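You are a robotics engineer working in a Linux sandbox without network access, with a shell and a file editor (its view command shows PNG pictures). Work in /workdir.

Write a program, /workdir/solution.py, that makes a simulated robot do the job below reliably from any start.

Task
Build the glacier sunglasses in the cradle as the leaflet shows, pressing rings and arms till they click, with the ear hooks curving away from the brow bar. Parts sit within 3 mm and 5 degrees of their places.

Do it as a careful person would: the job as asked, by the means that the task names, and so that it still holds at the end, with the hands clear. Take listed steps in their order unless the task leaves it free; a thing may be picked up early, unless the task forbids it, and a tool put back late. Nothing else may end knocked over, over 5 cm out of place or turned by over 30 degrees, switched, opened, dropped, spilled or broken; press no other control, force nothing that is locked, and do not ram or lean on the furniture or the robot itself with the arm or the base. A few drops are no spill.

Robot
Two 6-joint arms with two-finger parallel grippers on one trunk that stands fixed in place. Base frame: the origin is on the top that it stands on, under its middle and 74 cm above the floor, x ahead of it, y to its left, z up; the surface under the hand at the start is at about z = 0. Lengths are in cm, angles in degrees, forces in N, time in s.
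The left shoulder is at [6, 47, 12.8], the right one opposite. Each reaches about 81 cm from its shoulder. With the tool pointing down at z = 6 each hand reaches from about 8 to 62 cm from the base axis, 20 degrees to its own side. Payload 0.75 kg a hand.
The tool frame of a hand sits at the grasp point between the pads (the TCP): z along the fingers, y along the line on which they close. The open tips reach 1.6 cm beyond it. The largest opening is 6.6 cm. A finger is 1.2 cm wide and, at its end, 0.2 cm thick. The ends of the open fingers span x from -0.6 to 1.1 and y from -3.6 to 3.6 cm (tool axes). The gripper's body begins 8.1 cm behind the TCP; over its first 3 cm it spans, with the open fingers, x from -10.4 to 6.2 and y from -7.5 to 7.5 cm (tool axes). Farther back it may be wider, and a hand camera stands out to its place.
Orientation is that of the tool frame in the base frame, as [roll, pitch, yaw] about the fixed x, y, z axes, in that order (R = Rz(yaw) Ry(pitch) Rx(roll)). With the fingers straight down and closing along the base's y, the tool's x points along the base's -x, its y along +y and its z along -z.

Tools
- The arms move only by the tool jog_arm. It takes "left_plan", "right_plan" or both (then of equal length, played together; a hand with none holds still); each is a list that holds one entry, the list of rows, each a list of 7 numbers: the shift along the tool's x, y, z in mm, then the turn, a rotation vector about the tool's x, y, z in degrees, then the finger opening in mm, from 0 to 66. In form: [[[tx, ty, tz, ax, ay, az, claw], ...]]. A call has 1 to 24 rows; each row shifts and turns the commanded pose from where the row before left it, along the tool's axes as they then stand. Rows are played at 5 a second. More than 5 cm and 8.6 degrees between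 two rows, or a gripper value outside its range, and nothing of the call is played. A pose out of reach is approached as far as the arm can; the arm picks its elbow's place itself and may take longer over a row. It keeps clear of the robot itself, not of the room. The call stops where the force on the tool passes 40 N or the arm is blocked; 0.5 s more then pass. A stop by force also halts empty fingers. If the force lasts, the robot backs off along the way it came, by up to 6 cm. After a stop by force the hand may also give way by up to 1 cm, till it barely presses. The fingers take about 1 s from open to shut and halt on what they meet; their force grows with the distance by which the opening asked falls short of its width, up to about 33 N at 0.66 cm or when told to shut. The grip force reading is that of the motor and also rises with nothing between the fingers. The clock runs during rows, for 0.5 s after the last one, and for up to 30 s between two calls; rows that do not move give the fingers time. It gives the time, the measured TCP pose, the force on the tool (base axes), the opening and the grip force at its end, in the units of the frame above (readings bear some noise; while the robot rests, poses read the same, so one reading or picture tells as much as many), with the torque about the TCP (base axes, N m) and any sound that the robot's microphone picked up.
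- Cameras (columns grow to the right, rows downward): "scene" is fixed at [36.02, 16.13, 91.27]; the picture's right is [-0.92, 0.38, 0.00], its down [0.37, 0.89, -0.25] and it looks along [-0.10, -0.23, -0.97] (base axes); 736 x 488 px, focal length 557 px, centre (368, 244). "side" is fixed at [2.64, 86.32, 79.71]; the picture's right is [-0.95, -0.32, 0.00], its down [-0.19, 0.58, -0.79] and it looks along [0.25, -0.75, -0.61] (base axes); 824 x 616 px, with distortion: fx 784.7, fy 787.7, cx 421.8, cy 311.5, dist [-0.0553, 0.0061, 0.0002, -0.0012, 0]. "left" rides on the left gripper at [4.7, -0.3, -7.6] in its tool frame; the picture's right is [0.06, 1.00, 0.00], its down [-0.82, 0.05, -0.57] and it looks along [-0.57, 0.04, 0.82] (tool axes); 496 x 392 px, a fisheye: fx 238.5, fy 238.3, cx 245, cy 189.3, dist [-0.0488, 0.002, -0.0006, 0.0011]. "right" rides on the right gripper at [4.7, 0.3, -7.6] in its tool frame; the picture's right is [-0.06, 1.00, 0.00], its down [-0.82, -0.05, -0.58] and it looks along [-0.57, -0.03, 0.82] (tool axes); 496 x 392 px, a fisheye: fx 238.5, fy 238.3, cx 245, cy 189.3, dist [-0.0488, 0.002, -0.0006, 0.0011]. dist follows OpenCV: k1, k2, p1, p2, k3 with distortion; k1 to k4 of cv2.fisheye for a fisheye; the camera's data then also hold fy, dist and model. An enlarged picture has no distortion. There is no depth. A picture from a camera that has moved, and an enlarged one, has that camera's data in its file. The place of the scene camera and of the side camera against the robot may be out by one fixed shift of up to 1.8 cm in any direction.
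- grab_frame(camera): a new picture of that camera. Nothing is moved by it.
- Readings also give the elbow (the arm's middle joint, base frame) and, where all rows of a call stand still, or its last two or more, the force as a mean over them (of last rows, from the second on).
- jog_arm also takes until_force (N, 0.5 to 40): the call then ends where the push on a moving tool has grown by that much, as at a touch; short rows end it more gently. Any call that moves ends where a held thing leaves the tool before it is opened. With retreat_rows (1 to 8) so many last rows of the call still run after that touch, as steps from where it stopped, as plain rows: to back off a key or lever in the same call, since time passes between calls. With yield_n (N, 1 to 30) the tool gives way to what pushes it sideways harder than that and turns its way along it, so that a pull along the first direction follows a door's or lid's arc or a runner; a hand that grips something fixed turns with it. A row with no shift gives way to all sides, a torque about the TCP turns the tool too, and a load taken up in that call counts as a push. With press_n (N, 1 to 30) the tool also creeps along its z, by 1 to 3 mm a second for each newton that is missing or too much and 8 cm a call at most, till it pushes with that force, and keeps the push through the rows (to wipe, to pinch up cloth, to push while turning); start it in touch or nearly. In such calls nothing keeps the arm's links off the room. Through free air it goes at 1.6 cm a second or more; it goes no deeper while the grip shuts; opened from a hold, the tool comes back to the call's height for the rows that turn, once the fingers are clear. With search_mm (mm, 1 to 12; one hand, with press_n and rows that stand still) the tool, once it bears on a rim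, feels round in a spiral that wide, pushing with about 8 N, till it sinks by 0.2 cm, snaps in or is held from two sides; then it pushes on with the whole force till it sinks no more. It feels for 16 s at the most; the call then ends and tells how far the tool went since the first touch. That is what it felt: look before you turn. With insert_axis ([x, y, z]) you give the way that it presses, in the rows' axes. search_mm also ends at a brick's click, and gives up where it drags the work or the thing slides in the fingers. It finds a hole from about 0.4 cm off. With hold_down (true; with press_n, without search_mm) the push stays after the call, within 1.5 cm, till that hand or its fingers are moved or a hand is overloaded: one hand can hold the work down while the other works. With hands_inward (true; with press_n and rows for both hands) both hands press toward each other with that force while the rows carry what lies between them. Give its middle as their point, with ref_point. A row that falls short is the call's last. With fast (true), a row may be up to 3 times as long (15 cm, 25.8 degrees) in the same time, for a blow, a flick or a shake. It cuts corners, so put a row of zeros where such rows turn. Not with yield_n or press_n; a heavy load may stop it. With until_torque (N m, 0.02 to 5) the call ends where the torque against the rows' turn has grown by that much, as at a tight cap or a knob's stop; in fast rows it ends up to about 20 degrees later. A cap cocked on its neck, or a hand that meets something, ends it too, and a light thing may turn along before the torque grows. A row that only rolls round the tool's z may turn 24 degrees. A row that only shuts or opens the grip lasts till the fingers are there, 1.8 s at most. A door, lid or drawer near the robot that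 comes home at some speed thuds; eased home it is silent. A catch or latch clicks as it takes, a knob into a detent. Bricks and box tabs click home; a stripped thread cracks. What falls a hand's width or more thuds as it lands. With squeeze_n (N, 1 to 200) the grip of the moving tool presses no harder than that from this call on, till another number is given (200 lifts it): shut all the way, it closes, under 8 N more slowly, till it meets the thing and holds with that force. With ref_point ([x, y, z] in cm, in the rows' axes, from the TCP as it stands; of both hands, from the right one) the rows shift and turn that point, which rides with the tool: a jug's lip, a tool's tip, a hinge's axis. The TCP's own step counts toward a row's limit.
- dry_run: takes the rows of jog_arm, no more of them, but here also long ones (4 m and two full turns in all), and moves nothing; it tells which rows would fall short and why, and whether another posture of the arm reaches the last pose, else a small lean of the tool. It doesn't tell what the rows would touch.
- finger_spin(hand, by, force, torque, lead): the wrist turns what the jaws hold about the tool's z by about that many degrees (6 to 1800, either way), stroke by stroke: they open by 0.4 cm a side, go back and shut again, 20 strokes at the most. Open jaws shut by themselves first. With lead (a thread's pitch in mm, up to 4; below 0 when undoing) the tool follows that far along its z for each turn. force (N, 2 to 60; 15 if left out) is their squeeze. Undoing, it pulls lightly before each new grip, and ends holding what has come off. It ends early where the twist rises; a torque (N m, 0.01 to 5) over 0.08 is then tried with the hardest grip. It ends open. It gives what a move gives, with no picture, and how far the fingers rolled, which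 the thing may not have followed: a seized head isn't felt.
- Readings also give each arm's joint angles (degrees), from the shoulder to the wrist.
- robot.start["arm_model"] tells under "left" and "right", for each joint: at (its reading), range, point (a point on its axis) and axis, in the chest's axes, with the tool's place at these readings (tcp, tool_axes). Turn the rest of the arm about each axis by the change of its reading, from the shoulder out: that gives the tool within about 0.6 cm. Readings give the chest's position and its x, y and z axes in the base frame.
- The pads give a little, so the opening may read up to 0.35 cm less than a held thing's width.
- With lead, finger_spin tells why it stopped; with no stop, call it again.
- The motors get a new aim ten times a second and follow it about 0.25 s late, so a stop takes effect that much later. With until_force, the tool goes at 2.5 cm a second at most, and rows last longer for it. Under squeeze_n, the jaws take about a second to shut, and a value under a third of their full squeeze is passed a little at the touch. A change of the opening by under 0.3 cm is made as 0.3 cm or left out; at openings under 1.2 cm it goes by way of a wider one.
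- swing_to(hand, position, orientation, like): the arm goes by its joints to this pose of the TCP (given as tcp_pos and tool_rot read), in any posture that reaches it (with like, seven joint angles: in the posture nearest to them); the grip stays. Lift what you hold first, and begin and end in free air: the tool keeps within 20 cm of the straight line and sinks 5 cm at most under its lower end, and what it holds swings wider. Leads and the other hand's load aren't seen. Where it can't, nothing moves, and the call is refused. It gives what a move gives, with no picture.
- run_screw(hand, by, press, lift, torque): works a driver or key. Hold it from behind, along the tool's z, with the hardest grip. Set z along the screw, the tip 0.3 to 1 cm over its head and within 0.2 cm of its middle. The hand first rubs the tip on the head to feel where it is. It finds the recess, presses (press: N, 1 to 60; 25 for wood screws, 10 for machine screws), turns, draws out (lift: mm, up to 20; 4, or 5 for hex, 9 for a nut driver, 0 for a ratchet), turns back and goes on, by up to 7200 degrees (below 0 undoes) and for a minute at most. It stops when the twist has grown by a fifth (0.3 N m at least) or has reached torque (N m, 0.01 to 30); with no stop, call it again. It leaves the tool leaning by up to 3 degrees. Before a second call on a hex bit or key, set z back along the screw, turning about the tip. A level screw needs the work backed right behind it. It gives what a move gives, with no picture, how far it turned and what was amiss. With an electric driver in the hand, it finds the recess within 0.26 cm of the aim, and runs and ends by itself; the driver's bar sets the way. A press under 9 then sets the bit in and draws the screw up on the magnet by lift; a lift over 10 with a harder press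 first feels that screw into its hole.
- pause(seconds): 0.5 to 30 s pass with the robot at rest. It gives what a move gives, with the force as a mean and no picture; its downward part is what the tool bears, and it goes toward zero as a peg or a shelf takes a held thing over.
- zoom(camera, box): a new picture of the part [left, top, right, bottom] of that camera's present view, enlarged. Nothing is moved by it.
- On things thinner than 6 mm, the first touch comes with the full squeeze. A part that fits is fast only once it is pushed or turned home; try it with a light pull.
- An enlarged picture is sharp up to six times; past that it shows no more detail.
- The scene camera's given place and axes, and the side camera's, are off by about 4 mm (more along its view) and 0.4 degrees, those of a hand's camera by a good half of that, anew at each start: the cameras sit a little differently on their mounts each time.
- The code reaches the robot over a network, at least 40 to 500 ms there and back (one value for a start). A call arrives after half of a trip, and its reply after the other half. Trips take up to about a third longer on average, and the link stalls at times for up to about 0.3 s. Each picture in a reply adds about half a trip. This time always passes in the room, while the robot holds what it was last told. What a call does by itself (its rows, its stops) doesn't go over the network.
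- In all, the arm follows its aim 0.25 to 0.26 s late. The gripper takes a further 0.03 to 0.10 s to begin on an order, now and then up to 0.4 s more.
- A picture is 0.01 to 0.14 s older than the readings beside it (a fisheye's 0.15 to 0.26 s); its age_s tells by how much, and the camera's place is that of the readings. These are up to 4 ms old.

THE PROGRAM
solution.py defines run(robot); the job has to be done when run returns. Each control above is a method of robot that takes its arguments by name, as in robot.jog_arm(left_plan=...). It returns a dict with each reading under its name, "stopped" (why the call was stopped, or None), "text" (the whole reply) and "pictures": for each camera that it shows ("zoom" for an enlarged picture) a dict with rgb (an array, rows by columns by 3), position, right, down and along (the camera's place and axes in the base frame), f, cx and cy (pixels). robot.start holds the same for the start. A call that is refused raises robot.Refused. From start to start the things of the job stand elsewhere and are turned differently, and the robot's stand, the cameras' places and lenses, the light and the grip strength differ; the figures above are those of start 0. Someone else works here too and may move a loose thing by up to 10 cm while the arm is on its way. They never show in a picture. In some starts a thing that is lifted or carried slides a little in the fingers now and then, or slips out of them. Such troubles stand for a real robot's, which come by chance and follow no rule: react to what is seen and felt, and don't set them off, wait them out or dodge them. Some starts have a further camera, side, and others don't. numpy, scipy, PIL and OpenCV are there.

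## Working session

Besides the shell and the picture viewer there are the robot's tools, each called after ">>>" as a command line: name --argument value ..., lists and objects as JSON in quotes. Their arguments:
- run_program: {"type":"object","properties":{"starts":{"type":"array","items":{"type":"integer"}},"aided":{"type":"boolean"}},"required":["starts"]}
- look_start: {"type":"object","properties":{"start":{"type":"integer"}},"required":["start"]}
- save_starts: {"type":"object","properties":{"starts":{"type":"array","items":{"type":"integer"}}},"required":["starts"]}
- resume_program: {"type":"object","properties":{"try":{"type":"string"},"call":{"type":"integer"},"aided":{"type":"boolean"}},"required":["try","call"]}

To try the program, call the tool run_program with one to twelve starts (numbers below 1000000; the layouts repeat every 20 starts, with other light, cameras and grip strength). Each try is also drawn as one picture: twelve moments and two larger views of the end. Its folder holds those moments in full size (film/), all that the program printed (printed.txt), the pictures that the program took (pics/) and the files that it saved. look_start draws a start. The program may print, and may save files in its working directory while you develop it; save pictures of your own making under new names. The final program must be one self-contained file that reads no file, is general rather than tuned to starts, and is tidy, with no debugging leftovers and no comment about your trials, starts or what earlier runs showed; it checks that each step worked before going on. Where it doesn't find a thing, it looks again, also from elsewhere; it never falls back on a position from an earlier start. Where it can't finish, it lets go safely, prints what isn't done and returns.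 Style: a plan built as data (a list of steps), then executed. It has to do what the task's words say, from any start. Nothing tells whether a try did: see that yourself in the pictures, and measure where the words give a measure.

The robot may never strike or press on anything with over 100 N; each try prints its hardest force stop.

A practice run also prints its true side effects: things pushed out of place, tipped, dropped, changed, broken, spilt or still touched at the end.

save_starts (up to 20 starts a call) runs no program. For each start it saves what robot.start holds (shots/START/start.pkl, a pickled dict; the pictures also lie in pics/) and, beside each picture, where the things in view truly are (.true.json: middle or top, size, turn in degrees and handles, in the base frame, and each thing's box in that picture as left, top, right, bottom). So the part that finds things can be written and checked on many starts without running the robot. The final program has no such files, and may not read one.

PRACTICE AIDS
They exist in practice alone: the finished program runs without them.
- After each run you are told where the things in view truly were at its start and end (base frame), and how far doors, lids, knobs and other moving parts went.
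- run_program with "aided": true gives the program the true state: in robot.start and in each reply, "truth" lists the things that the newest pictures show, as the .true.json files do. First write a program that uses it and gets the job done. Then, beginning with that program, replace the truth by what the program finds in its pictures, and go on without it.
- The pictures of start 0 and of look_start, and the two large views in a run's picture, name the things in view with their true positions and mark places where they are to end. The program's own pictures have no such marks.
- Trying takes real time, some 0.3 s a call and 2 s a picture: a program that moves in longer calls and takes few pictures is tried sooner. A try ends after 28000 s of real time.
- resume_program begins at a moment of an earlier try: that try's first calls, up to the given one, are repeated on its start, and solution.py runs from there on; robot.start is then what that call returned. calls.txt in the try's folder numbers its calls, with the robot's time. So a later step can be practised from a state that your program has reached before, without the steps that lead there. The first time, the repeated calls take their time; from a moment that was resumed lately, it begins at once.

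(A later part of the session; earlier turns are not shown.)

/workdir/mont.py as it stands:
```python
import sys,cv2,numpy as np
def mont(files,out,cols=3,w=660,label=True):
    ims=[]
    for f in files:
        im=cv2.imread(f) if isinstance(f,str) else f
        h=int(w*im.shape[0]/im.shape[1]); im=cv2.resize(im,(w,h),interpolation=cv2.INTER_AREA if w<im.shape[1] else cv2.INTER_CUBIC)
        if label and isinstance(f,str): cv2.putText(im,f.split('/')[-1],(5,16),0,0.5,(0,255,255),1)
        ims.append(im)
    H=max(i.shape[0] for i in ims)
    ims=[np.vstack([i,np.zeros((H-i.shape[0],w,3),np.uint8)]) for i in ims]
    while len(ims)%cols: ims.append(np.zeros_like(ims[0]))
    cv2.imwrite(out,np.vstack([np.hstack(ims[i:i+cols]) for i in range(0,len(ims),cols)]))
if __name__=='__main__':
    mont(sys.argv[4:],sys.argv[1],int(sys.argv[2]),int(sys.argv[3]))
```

View /workdir/pics/m1.png

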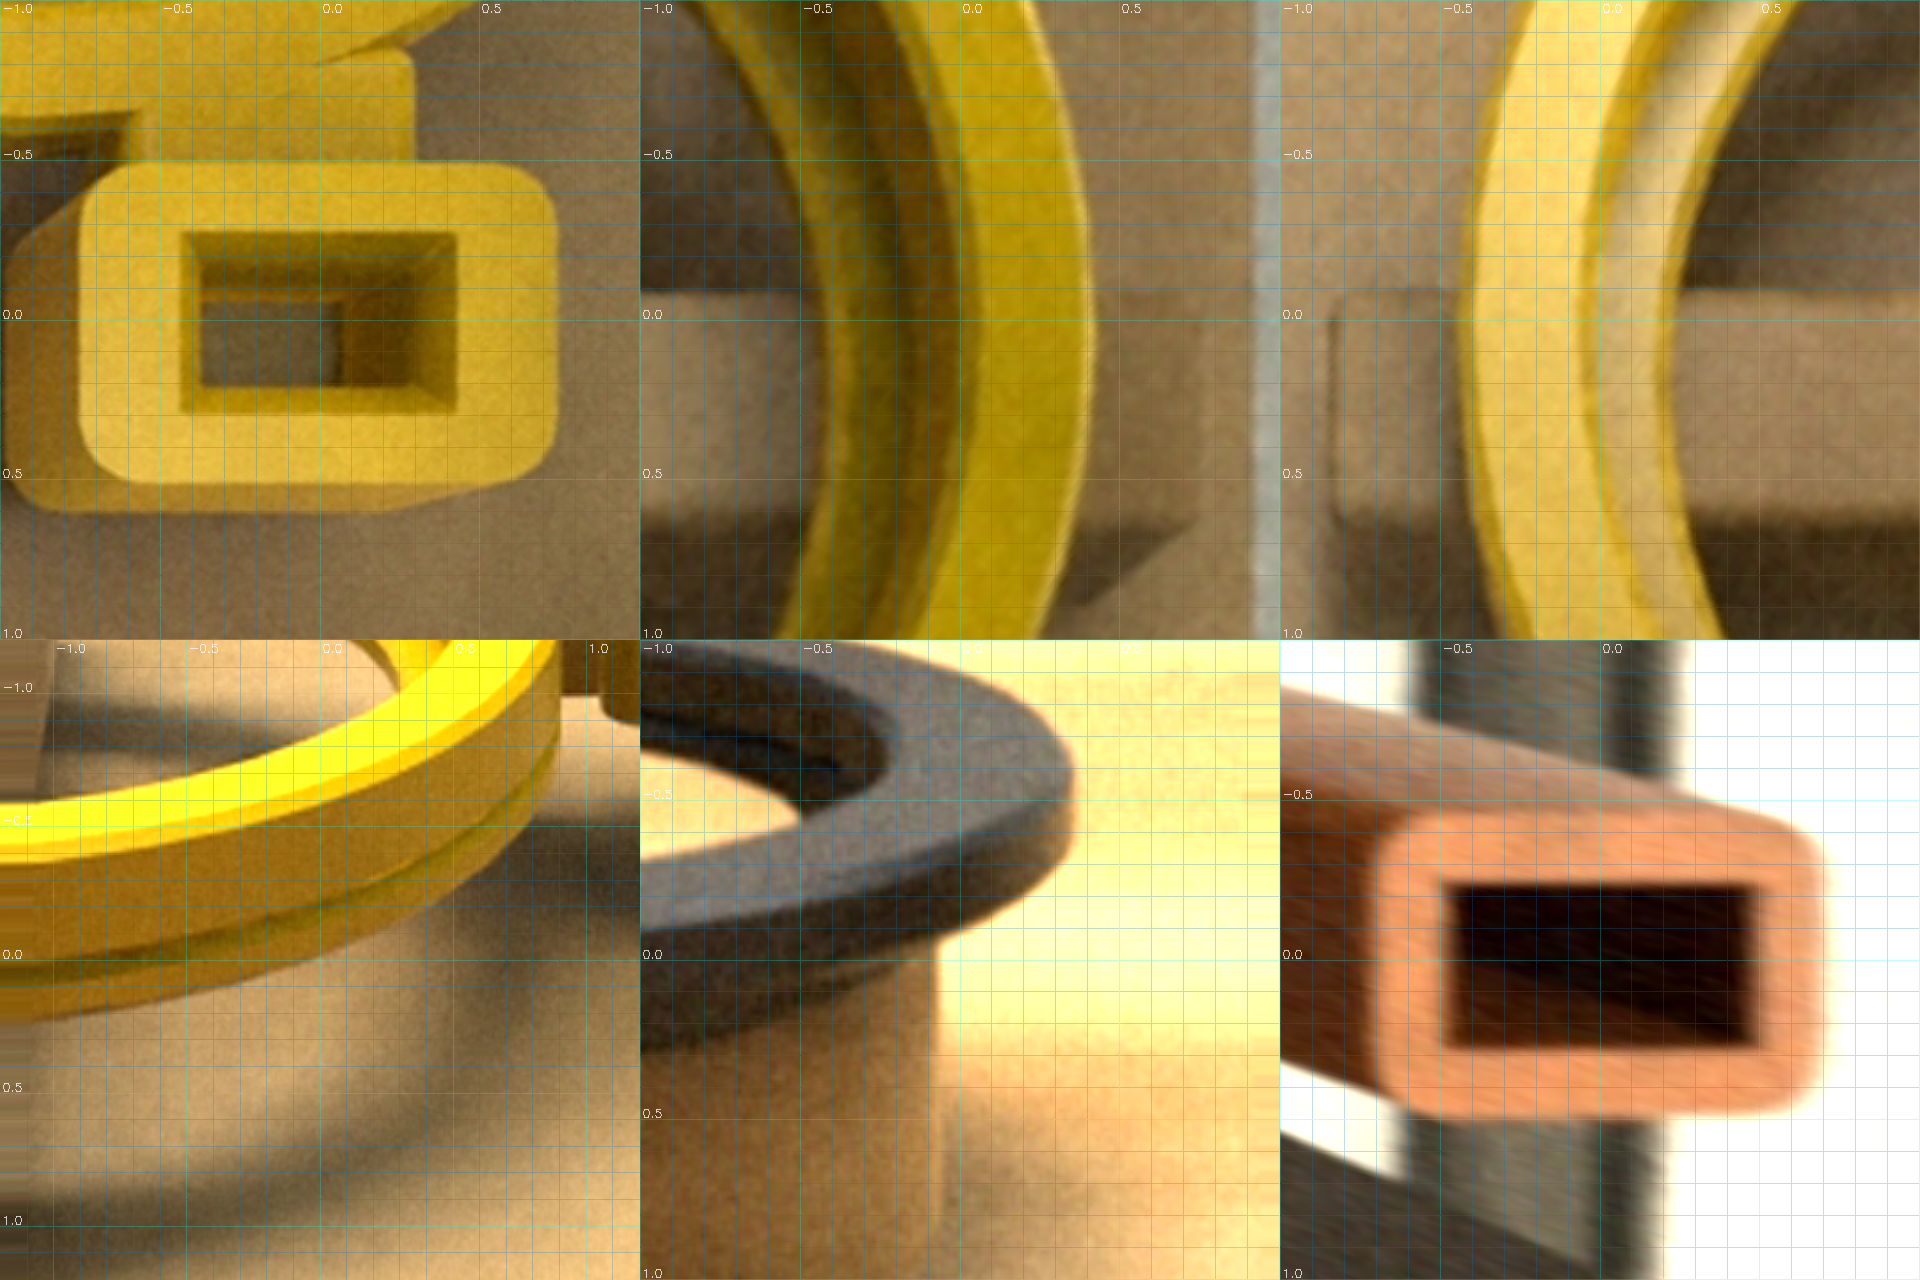

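```bash
cd /workdir && ls -la . src runs && cat src/a_geometry.py
```

```text
.:
total 108
drwxr-xr-x  7 agent agent 4096 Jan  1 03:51 .
drwxr-xr-x 22 root  root  4096 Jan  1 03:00 ..
-rw-r--r--  1 agent agent 2038 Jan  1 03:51 D1.json
-rw-r--r--  1 agent agent 1085 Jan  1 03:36 an1.py
-rw-r--r--  1 agent agent  858 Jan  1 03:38 an2.py
-rw-r--r--  1 agent agent 1018 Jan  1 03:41 an3.py
-rw-r--r--  1 agent agent  566 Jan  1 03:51 an4.py
-rw-r--r--  1 agent agent 4802 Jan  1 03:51 cal1.pkl
-rw-r--r--  1 agent agent 1744 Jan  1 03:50 calib.py
-rw-r--r--  1 agent agent 3318 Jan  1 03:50 calib2.py
-rw-r--r--  1 agent agent 1599 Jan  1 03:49 dev.py
-rw-r--r--  1 agent agent  483 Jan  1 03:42 dump.py
-rw-r--r--  1 agent agent 2236 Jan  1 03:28 lib0.py
-rw-r--r--  1 agent agent 3704 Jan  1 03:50 models_p.py
-rw-r--r--  1 agent agent  767 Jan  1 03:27 mont.py
-rw-r--r--  1 agent agent 1356 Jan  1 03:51 ortho.py
drwxr-xr-x  2 agent agent 4096 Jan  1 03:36 pics
-rw-r--r--  1 agent agent 1317 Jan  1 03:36 plot.py
-rw-r--r--  1 agent agent 2863 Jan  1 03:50 poses9.pkl
drwxr-xr-x  9 agent agent 4096 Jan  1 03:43 runs
drwxr-xr-x 22 agent agent 4096 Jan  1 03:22 shots
-rw-r--r--  1 agent agent 6885 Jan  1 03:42 solution.py
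drwxr-xr-x  2 agent agent 4096 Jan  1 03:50 src
drwxr-xr-x  3 agent agent 4096 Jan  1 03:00 start0

runs:
total 36
drwxr-xr-x 9 agent agent 4096 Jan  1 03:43 .
drwxr-xr-x 7 agent agent 4096 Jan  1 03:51 ..
drwxr-xr-x 4 agent agent 4096 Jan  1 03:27 002_start10
drwxr-xr-x 4 agent agent 4096 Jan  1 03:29 003_start10
drwxr-xr-x 4 agent agent 4096 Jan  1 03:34 004_start10
drwxr-xr-x 4 agent agent 4096 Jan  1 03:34 004_start12
drwxr-xr-x 4 agent agent 4096 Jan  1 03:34 004_start13
drwxr-xr-x 4 agent agent 4096 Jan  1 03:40 005_start12
drwxr-xr-x 4 agent agent 4096 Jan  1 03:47 006_start9

src:
total 40
drwxr-xr-x 2 agent agent  4096 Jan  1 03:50 .
drwxr-xr-x 7 agent agent  4096 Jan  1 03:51 ..
-rw-r--r-- 1 agent agent  6231 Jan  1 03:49 a_geometry.py
-rw-r--r-- 1 agent agent   497 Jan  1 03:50 b_shapes.py
-rw-r--r-- 1 agent agent 11169 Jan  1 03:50 c_vision.py
-rw-r--r-- 1 agent agent  4614 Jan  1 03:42 kin0.py
import itertools
from dataclasses import dataclass, field

import cv2
import numpy as np
from scipy.spatial import ConvexHull
from scipy.spatial.transform import Rotation

# ---------------------------------------------------------------------------
# Poses (4 x 4 matrices; lengths in cm)
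# ---------------------------------------------------------------------------

X, Y, Z = np.eye(3)


def pose(p=(0, 0, 0), R=None):
    T = np.eye(4)
    T[:3, 3] = p
    if R is not None:
        T[:3, :3] = R
    return T


def inv(T):
    return pose(-T[:3, :3].T @ T[:3, 3], T[:3, :3].T)


def apply(T, P):
    return np.asarray(P, float) @ T[:3, :3].T + T[:3, 3]


def rot(v):
    return Rotation.from_rotvec(v).as_matrix()


def rotvec(R):
    return Rotation.from_matrix(R).as_rotvec()


def turn(axis, degrees):
    return rot(np.radians(degrees) * np.asarray(axis, float))


def twist(d):
    """The pose that shifts by d[:3] and turns by the rotation vector d[3:]."""
    return pose(d[:3], rot(d[3:]))


def untwist(T):
    return np.r_[T[:3, 3], rotvec(T[:3, :3])]


def shifted(T, d):
    return pose(d) @ T


def unit(v):
    v = np.asarray(v, float)
    return v / np.maximum(np.linalg.norm(v, axis=-1, keepdims=True), 1e-12)


def nearest_rotation(M):
    u, _, v = np.linalg.svd(M)
    return u @ v


def angle_between(a, b):
    return np.degrees(np.arccos(np.clip(unit(a) @ unit(b), -1, 1)))


def gap(A, B):
    """Distance (cm) and angle (degrees) between two poses."""
    d = untwist(inv(A) @ B)
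    return np.linalg.norm(d[:3]), np.degrees(np.linalg.norm(d[3:]))


def blend(A, B, s):
    return pose(A[:3, 3] + s * (B[:3, 3] - A[:3, 3]),
                rot(s * rotvec(B[:3, :3] @ A[:3, :3].T)) @ A[:3, :3])


def tool_axes(yaw, tilt=0.0):
    """Fingers down, then leaning by tilt toward the compass direction yaw."""
    return turn(Z, yaw) @ turn(Y, -tilt) @ np.diag([-1.0, 1.0, -1.0])


# ---------------------------------------------------------------------------
# Shapes: unions of convex pieces
# ---------------------------------------------------------------------------

class Shape:
    """A rigid shape made of convex pieces, each given as (corner points, material)."""

    def __init__(self, pieces):
        self.corners = np.vstack([v for v, _ in pieces])
        self.material = np.array([MATERIALS.index(m) for _, m in pieces])
        self.centre = np.array([(v.min(0) + v.max(0)) / 2 for v, _ in pieces])
        self.radius = np.array([np.linalg.norm(v - c, axis=1).max()
                                for (v, _), c in zip(pieces, self.centre)])
        planes, edges, normals, first = [], [], [], 0
        for k, (v, _) in enumerate(pieces):
            hull = ConvexHull(v)
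            eq = hull.equations
            planes.append(eq[np.unique(eq.round(5) + 0.0, axis=0, return_index=True)[1]])
            for i, (face, neighbours) in enumerate(zip(hull.simplices, hull.neighbors)):
                for n, j in enumerate(neighbours):
                    if j > i and eq[i, :3] @ eq[j, :3] < 0.99995:
                        edges.append([*(np.delete(face, n) + first), k])
                        normals.append([eq[i, :3], eq[j, :3]])
            first += len(v)
        most = max(map(len, planes))
        self.planes = np.array([np.resize(p, (most, 4)) for p in planes])
        self.edges, self.normals = np.array(edges), np.array(normals)

    def cast(self, eye, rays):
        """Distance to the first hit of each ray, and the piece that is hit."""
        to = self.centre - eye
        along = rays @ to.T
        near = (to ** 2).sum(1) - along ** 2 < self.radius ** 2
        ray, piece = np.nonzero(near & (along > -self.radius))
        planes = self.planes[piece]
        slope = np.einsum('nkj,nj->nk', planes[..., :3], rays[ray])
        slope[np.abs(slope) < 1e-12] = 1e-12
        t = -(planes[..., :3] @ eye + planes[..., 3]) / slope
        enter = np.where(slope < 0, t, -np.inf).max(1, initial=-np.inf)
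        hit = (enter < np.where(slope > 0, t, np.inf).min(1, initial=np.inf)) & (enter > 0)
        order = np.flatnonzero(hit)[np.argsort(-enter[hit])]
        depth, which = np.full(len(rays), np.inf), np.zeros(len(rays), int)
        depth[ray[order]], which[ray[order]] = enter[order], piece[order]
        return depth, which

    def distance(self, P, within=3.0):
        """Rough distance of each point from the shape, negative inside, at most within."""
        far = np.linalg.norm(P[:, None] - self.centre, axis=2) - self.radius
        point, piece = np.nonzero(far < within)
        planes = self.planes[piece]
        d = (np.einsum('nkj,nj->nk', planes[..., :3], P[point]) + planes[..., 3])
        out = np.full(len(P), within)
        np.minimum.at(out, point, np.maximum(d.max(1, initial=-np.inf), far[point, piece]))
        return out

    def outline(self, eye):
        """Edges that part a face turned toward the eye from one turned away."""
        facing = np.einsum('nkj,nj->nk', self.normals, eye - self.corners[self.edges[:, 0]]) > 0
        return self.edges[facing[:, 0] != facing[:, 1]]


def section(z, wide_x, wide_y, corner=0.0, at=(0, 0)):
    """A level rectangle, with rounded corners if a corner radius is given."""
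    arc = [(0, 0)] if corner == 0 else [(0, 1), (0.293, 0.293), (1, 0)]
    return np.array([(at[0] + sx * (wide_x / 2 - a * corner), at[1] + sy * (wide_y / 2 - b * corner), z)
                     for sx in (-1, 1) for sy in (-1, 1) for a, b in arc])


def box(z0, z1, wide_x, wide_y, corner=0.0, at=(0, 0)):
    return np.vstack([section(z, wide_x, wide_y, corner, at) for z in (z0, z1)])


def circle(z, radius, at=(0, 0), n=40):
    a = np.arange(n) * 2 * np.pi / n
    radius *= 1 + (np.pi / n) ** 2 / 3
    return np.c_[at[0] + radius * np.cos(a), at[1] + radius * np.sin(a), np.full(n, z)]


def disc(z0, z1, radius, at=(0, 0), n=40):
    return np.vstack([circle(z, radius, at, n) for z in (z0, z1)])


def tube(z0, z1, inner, outer, at=(0, 0), n=36):
    rims = np.array([circle(z, r, at, n) for z in (z0, z1) for r in (inner, outer)])
    return [np.vstack([rims[:, i - 1], rims[:, i]]) for i in range(n)]


def of(material, *pieces):
    return [(np.asarray(p, float), material) for p in pieces]
```

```bash
cd /workdir && cat src/b_shapes.py src/c_vision.py dev.py
```

```text
COLOURS = {'room': (0, 0, 0), 'table': (135, 133, 122), 'wood': (150, 115, 72), 'mat': (180, 184, 172),
           'steel': (75, 75, 73), 'yellow': (150, 118, 14), 'glass': (8, 8, 8), 'grey': (42, 41, 40),
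           'brown': (62, 32, 14), 'red': (100, 20, 14), 'finger': (26, 24, 21), 'paper': (175, 168, 155)}
COLOURS['room'] = COLOURS['table']
SHADE = {'steel': 0.4, 'mat': 0.15, 'glass': 0.4, 'room': 0.5, 'paper': 0.2, 'table': 0.25}
MATERIALS = list(COLOURS)
DARK = 12.0
MODEL_ERROR = 0.012
# ---------------------------------------------------------------------------
# Seeing: fit the outlines of the shapes to the edges in the pictures
# ---------------------------------------------------------------------------

@dataclass(eq=False)
class Body:
    """A shape at a pose, which is given in the frame of its parent if it has one."""
    name: str
    shape: Shape = None
    local: np.ndarray = field(default_factory=pose)
    parent: 'Body' = None
    matched: bool = True

    @property
    def T(self):
        return self.local if self.parent is None else self.parent.T @ self.local

    def put(self, T, parent=None):
        self.parent = parent
        self.local = T if parent is None else inv(parent.T) @ T

    def lineage(self):
        return [self] + ([] if self.parent is None else self.parent.lineage())


class Shot:
    """A picture, taken by a camera that is a Body (x right, y down, z ahead)."""

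    def __init__(self, picture, camera):
        self.camera = camera
        self.rgb = picture['rgb'].astype(np.float32)
        self.size = np.array(self.rgb.shape[1::-1])
        self.f = np.array([picture['f'], picture.get('fy', picture['f'])])
        self.centre = np.array([picture['cx'], picture['cy']]) - 0.5
        self.fisheye = picture['dist'] if picture.get('model') == 'fisheye' else None

    def bend(self, a):
        return a * np.polyval([*self.fisheye[::-1], 1], a * a)

    def project(self, P):
        """Pixels of points that are given in the camera's frame."""
        if self.fisheye is None:
            return self.centre + self.f * P[..., :2] / np.maximum(P[..., 2:], 1e-3)
        r = np.maximum(np.linalg.norm(P[..., :2], axis=-1, keepdims=True), 1e-9)
        return self.centre + self.f * P[..., :2] / r * self.bend(np.minimum(np.arctan2(r, P[..., 2:]), 1.5))

    def rays(self, uv):
        """Unit rays of pixels, in the camera's frame."""
        xy = (uv - self.centre) / self.f
        if self.fisheye is None:
            return unit(np.concatenate([xy, np.ones_like(xy[..., :1])], axis=-1))
        table = np.linspace(0, 1.5, 300)
        a = np.interp(np.linalg.norm(xy, axis=-1, keepdims=True), self.bend(table), table)
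        return np.concatenate([unit(xy) * np.sin(a), np.cos(a)], axis=-1)

    def pixels(self, P):
        return self.project(apply(inv(self.camera.T), P))

    def shows(self, uv, margin=3):
        inside = ((uv > margin) & (uv < self.size - 1 - margin)).all(-1)
        if self.fisheye is not None:
            inside &= np.linalg.norm(uv - self.centre, axis=-1) < self.size[0] / 2 - 5 - margin
        return inside

    def colours(self, uv):
        uv = uv.astype(np.float32)
        return cv2.remap(self.rgb, uv[..., 0], uv[..., 1], cv2.INTER_LINEAR, borderMode=cv2.BORDER_REPLICATE)

    def cast(self, bodies, uv):
        """What the pixels should show: distance, number of the body, and material."""
        rays, C = self.rays(uv), self.camera.T
        depth, number = np.full(len(uv), np.inf), np.full(len(uv), -1)
        material = np.full(len(uv), MATERIALS.index('room'))
        for k, body in enumerate(bodies):
            V = inv(body.T) @ C
            d, piece = body.shape.cast(V[:3, 3], rays @ V[:3, :3].T)
            nearer = d < depth
            depth[nearer], number[nearer] = d[nearer], k
            material[nearer] = body.shape.material[piece[nearer]]
        return depth, number, material


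def edge_weights():
    """For each pair of materials, weights on log colour that make their step about 1."""
    logs = np.log(np.array([COLOURS[m] for m in MATERIALS]) + DARK)
    shade = np.array([SHADE.get(m, 0.3) for m in MATERIALS])
    weights = np.zeros((len(logs), len(logs), 3))
    for a, b in itertools.permutations(range(len(logs)), 2):
        step = logs[a] - logs[b]
        w = np.linalg.solve(0.012 * np.eye(3) + shade[a] ** 2 + shade[b] ** 2, step)
        if w @ step > 2.0:
            weights[a, b] = w / (w @ step)
    return weights


def outline_samples(shot, body, bodies, spacing):
    """Points on the visible outline of a body, with the colour step expected across each."""
    shape, V = body.shape, inv(shot.camera.T) @ body.T
    edges = shape.outline(inv(V)[:3, 3])
    A, B = (apply(V, shape.corners[edges[:, i]]) for i in (0, 1))
    sweep = np.arccos(np.clip((unit(A) * unit(B)).sum(1), -1, 1))
    wanted = np.minimum(sweep * shot.f[0] / spacing, 400)
    count = np.diff(np.floor(np.cumsum(np.r_[0.5, wanted]))).astype(int)
    e = np.repeat(np.arange(len(edges)), count)
    s = (np.arange(len(e)) - np.repeat(np.cumsum(count) - count, count) + 0.5) / count[e]
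    P = A[e] + s[:, None] * (B - A)[e]
    uv = shot.project(P)
    keep = shot.shows(uv, 5) & (P[:, 2] > 0.5)
    e, s, P, uv = e[keep], s[keep], P[keep], uv[keep]
    along = unit(shot.project(P + 0.01 * unit(B - A)[e]) - uv)
    normal = np.c_[along[:, 1], -along[:, 0]]
    inward = shot.project(P + 0.01 * unit(apply(V, shape.centre[edges[e, 2]]) - P)) - uv
    normal *= np.where((normal * inward).sum(1) > 0, -1, 1)[:, None]
    probes = uv + np.array([-2.0, -0.1, 0.1, 2.5])[:, None, None] * normal
    depth, number, material = (a.reshape(4, -1) for a in shot.cast(bodies, probes.reshape(-1, 2)))
    weights = EDGE_WEIGHTS[material[1], material[2]]
    keep = ((number[1] == bodies.index(body)) & (depth[1] > np.linalg.norm(P, axis=1) - 0.6)
            & (material[1] == shape.material[edges[e, 2]]) & (material[0] == material[1])
            & (material[2] == material[3]) & weights.any(1))
    return dict(P=apply(inv(V), P[keep]), normal=normal[keep], weights=weights[keep],
                edge=edges[e[keep]], s=s[keep], pair=material[1:3, keep].T)


def find_edges(shot, uv, normal, weights, reach):
    """Offset (px) along each normal of the best matching edge within reach; nan where none is."""
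    n = int(np.ceil(reach.max())) + 4
    t = np.arange(-n, n + 1)
    along = np.c_[-normal[:, 1], normal[:, 0]]
    line = uv[:, None] + t[:, None] * normal[:, None]
    colour = sum(shot.colours(line + k * along[:, None]) for k in (-2, -1, 0, 1, 2)) / 5
    level = np.einsum('ntc,nc->nt', np.log(colour + DARK), weights)
    step = (level[:, :-4] + level[:, 1:-3] - level[:, 3:-1] - level[:, 4:]) / 2
    t = t[2:-2]
    peak = np.zeros(step.shape, bool)
    peak[:, 1:-1] = (step[:, 1:-1] >= step[:, :-2]) & (step[:, 1:-1] > step[:, 2:]) & (step[:, 1:-1] > 0.2)
    peak &= (np.abs(t) <= reach[:, None] + 0.5) & shot.shows(line[:, 2:-2])
    score = np.where(peak, np.minimum(step, 0.8) * np.exp(-0.7 * (t / reach[:, None]) ** 2), 0)
    best = np.clip(score.argmax(1), 2, len(t) - 3)
    window = colour[np.arange(len(uv))[:, None], best[:, None] + np.arange(-2, 7).clip(-1, 5)[1:-1]]
    rise = np.diff(window, axis=1)
    rise = np.maximum(np.einsum('ntc,nc->nt', rise, window[:, -2] - window[:, 1]), 0) ** 2
    offset = t[best] + (rise @ (np.arange(6) - 2.5)) / np.maximum(rise.sum(1), 1e-9)
    return np.where(score.max(1) > 0, offset, np.nan)


@dataclass(eq=False)
class Freedom:
    """How a body may differ from its pose so far: spreads along and about the axes of a frame."""
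    body: Body
    shift: object
    turn: object
    frame: np.ndarray = None

    def __post_init__(self):
        self.sigma = np.r_[np.broadcast_to(self.shift, 3), np.radians(np.broadcast_to(self.turn, 3))]
        self.pivot = pose() if self.frame is None else inv(self.body.T) @ self.frame
        self.prior = self.body.local

    def set(self, d):
        self.body.local = self.prior @ self.pivot @ twist(d) @ inv(self.pivot)

    def motion(self, P):
        """How the points P move with each of the six unknowns."""
        F = self.body.T @ self.pivot
        axes = np.broadcast_to(F[:3, :3].T, (len(P), 3, 3))
        return np.concatenate([axes, np.cross(axes, (P - F[:3, 3])[:, None])], axis=1)


def residual_rows(shot, body, samples, freedoms):
    """Pixels of the samples and the change of their offsets with the unknowns and with place."""
    P = apply(body.T, samples['P'])
    uv = shot.pixels(P)
    slope = np.einsum('knj,nj->nk', shot.pixels(P + 1e-3 * np.eye(3)[:, None]) - uv, samples['normal']) * 1e3
    J = np.zeros((len(P), 6 * len(freedoms)))
    for k, freedom in enumerate(freedoms):
        sign = (freedom.body in body.lineage()) - (freedom.body in shot.camera.lineage())
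        if sign:
            J[:, 6 * k:6 * k + 6] = sign * np.einsum('nkj,nj->nk', freedom.motion(P), slope)
    return uv, J, slope


@dataclass
class Fit:
    """The outcome of a fit: for each body the samples that were looked for and that were found."""
    sought: dict
    found: dict
    spread: dict
    detail: list

    def share(self, body):
        return self.found.get(body, 0) / max(self.sought.get(body, 0), 1)

    def sees(self, body, share=0.6, least=15):
        return self.found.get(body, 0) >= least and self.share(body) >= share


def fit(shots, bodies, freedoms, rounds=7, spacing=9):
    """Move the free bodies and cameras till the outlines lie on the edges in the pictures."""
    sigma = np.concatenate([f.sigma for f in freedoms])
    prior = np.diag(sigma ** -2.0)
    d, doubt = np.zeros(len(sigma)), np.diag(sigma ** 2)
    for stage in range(rounds):
        if stage in (0, 2, rounds - 2):
            groups = [(shot, body, outline_samples(shot, body, bodies, spacing))
                      for shot in shots for body in bodies if body.matched]
            groups = [g for g in groups if len(g[2]['P'])]
        targets = []
        for shot, body, samples in groups:
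            uv, J, slope = residual_rows(shot, body, samples, freedoms)
            floor = np.hypot(0.45, MODEL_ERROR * np.linalg.norm(slope, axis=1))
            reach = np.clip(2.5 * np.sqrt(((J @ doubt) * J).sum(1)), 2 + 2 * floor, 70)
            offset = find_edges(shot, uv, samples['normal'], samples['weights'], reach)
            targets.append(((uv * samples['normal']).sum(1) + offset, floor, reach))
        for narrow in (0.5, 0.2, 0.08):
            H, g, detail = prior.copy(), -prior @ d, []
            for (shot, body, samples), (target, floor, reach) in zip(groups, targets):
                uv, J, _ = residual_rows(shot, body, samples, freedoms)
                miss = np.nan_to_num(target - (uv * samples['normal']).sum(1), nan=1e3)
                scale = np.maximum(floor, narrow * reach)
                w = (1 + (miss / scale / 2) ** 2) ** -2 / scale ** 2 / 4
                H += J.T @ (w[:, None] * J)
                g += J.T @ (w * miss)
                detail.append((shot, body, samples, uv, miss, floor))
            d = d + np.linalg.solve(H, g)
            for k, freedom in enumerate(freedoms):
                freedom.set(d[6 * k:6 * k + 6])
        doubt = 0.25 * doubt + np.linalg.inv(H)
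    sought, found = {}, {}
    for _, body, _, _, miss, floor in detail:
        sought[body] = sought.get(body, 0) + len(miss)
        found[body] = found.get(body, 0) + int((np.abs(miss) < 2.5 * floor).sum())
    spread = np.sqrt(np.diag(np.linalg.inv(H))).reshape(-1, 6)
    return Fit(sought, found, {f.body: s for f, s in zip(freedoms, spread)}, detail)
EDGE_WEIGHTS = edge_weights()
import glob,os,pickle
exec(''.join(open(f).read()+'\n' for f in sorted(glob.glob('/workdir/src/[a-z]_*.py'))))
from mont import mont
def load(run):
    L=pickle.load(open(f'runs/{run}/log.pkl','rb'))
    return L,[e for e in L if 'png' in e]
def img(e): return cv2.imdecode(e['png'],1)
def pic(e): return dict(e['pic'],rgb=img(e)[:,:,::-1])
def campose(p): return pose(p['position'],nearest_rotation(np.array([p['right'],p['down'],p['along']]).T))
def eul(r): return Rotation.from_euler('xyz',r,degrees=True).as_matrix()
def rd(r,h): return pose(r[h+'_tcp_pos'],eul(r[h+'_tool_rot']))
def overlay(shot,F=None,k=1,bodies=None):
    im=np.ascontiguousarray(shot.rgb[:,:,::-1]).astype(np.uint8)
    im=cv2.resize(im,None,fx=k,fy=k,interpolation=cv2.INTER_CUBIC) if k!=1 else im
    pt=lambda a:(int(((a[0]+.5)*k-.5)*16),int(((a[1]+.5)*k-.5)*16))
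    if F:
        for s,b,sm,uv,miss,floor in F.detail:
            if s is shot:
                uv=shot.pixels(apply(b.T,sm['P']))
                for a,m,fl,n in zip(uv,miss,floor,sm['normal']):
                    cv2.circle(im,pt(a),20,(0,255,0) if abs(m)<2.5*fl else (255,0,255) if abs(m)<500 else (0,0,255),-1,cv2.LINE_AA,4)
    for b in bodies or []:
        V=inv(shot.camera.T)@b.T; e=b.shape.outline(inv(V)[:3,3])
        for i,j,_ in e:
            Q=apply(V,np.linspace(b.shape.corners[i],b.shape.corners[j],8))
            if (Q[:,2]>.3).all(): cv2.polylines(im,[np.clip([pt(a) for a in shot.project(Q)],-1e6,1e6).astype(np.int32)],False,(255,255,0),1,cv2.LINE_AA,4)
    return im
np.set_printoptions(precision=3,suppress=True,linewidth=160)
```

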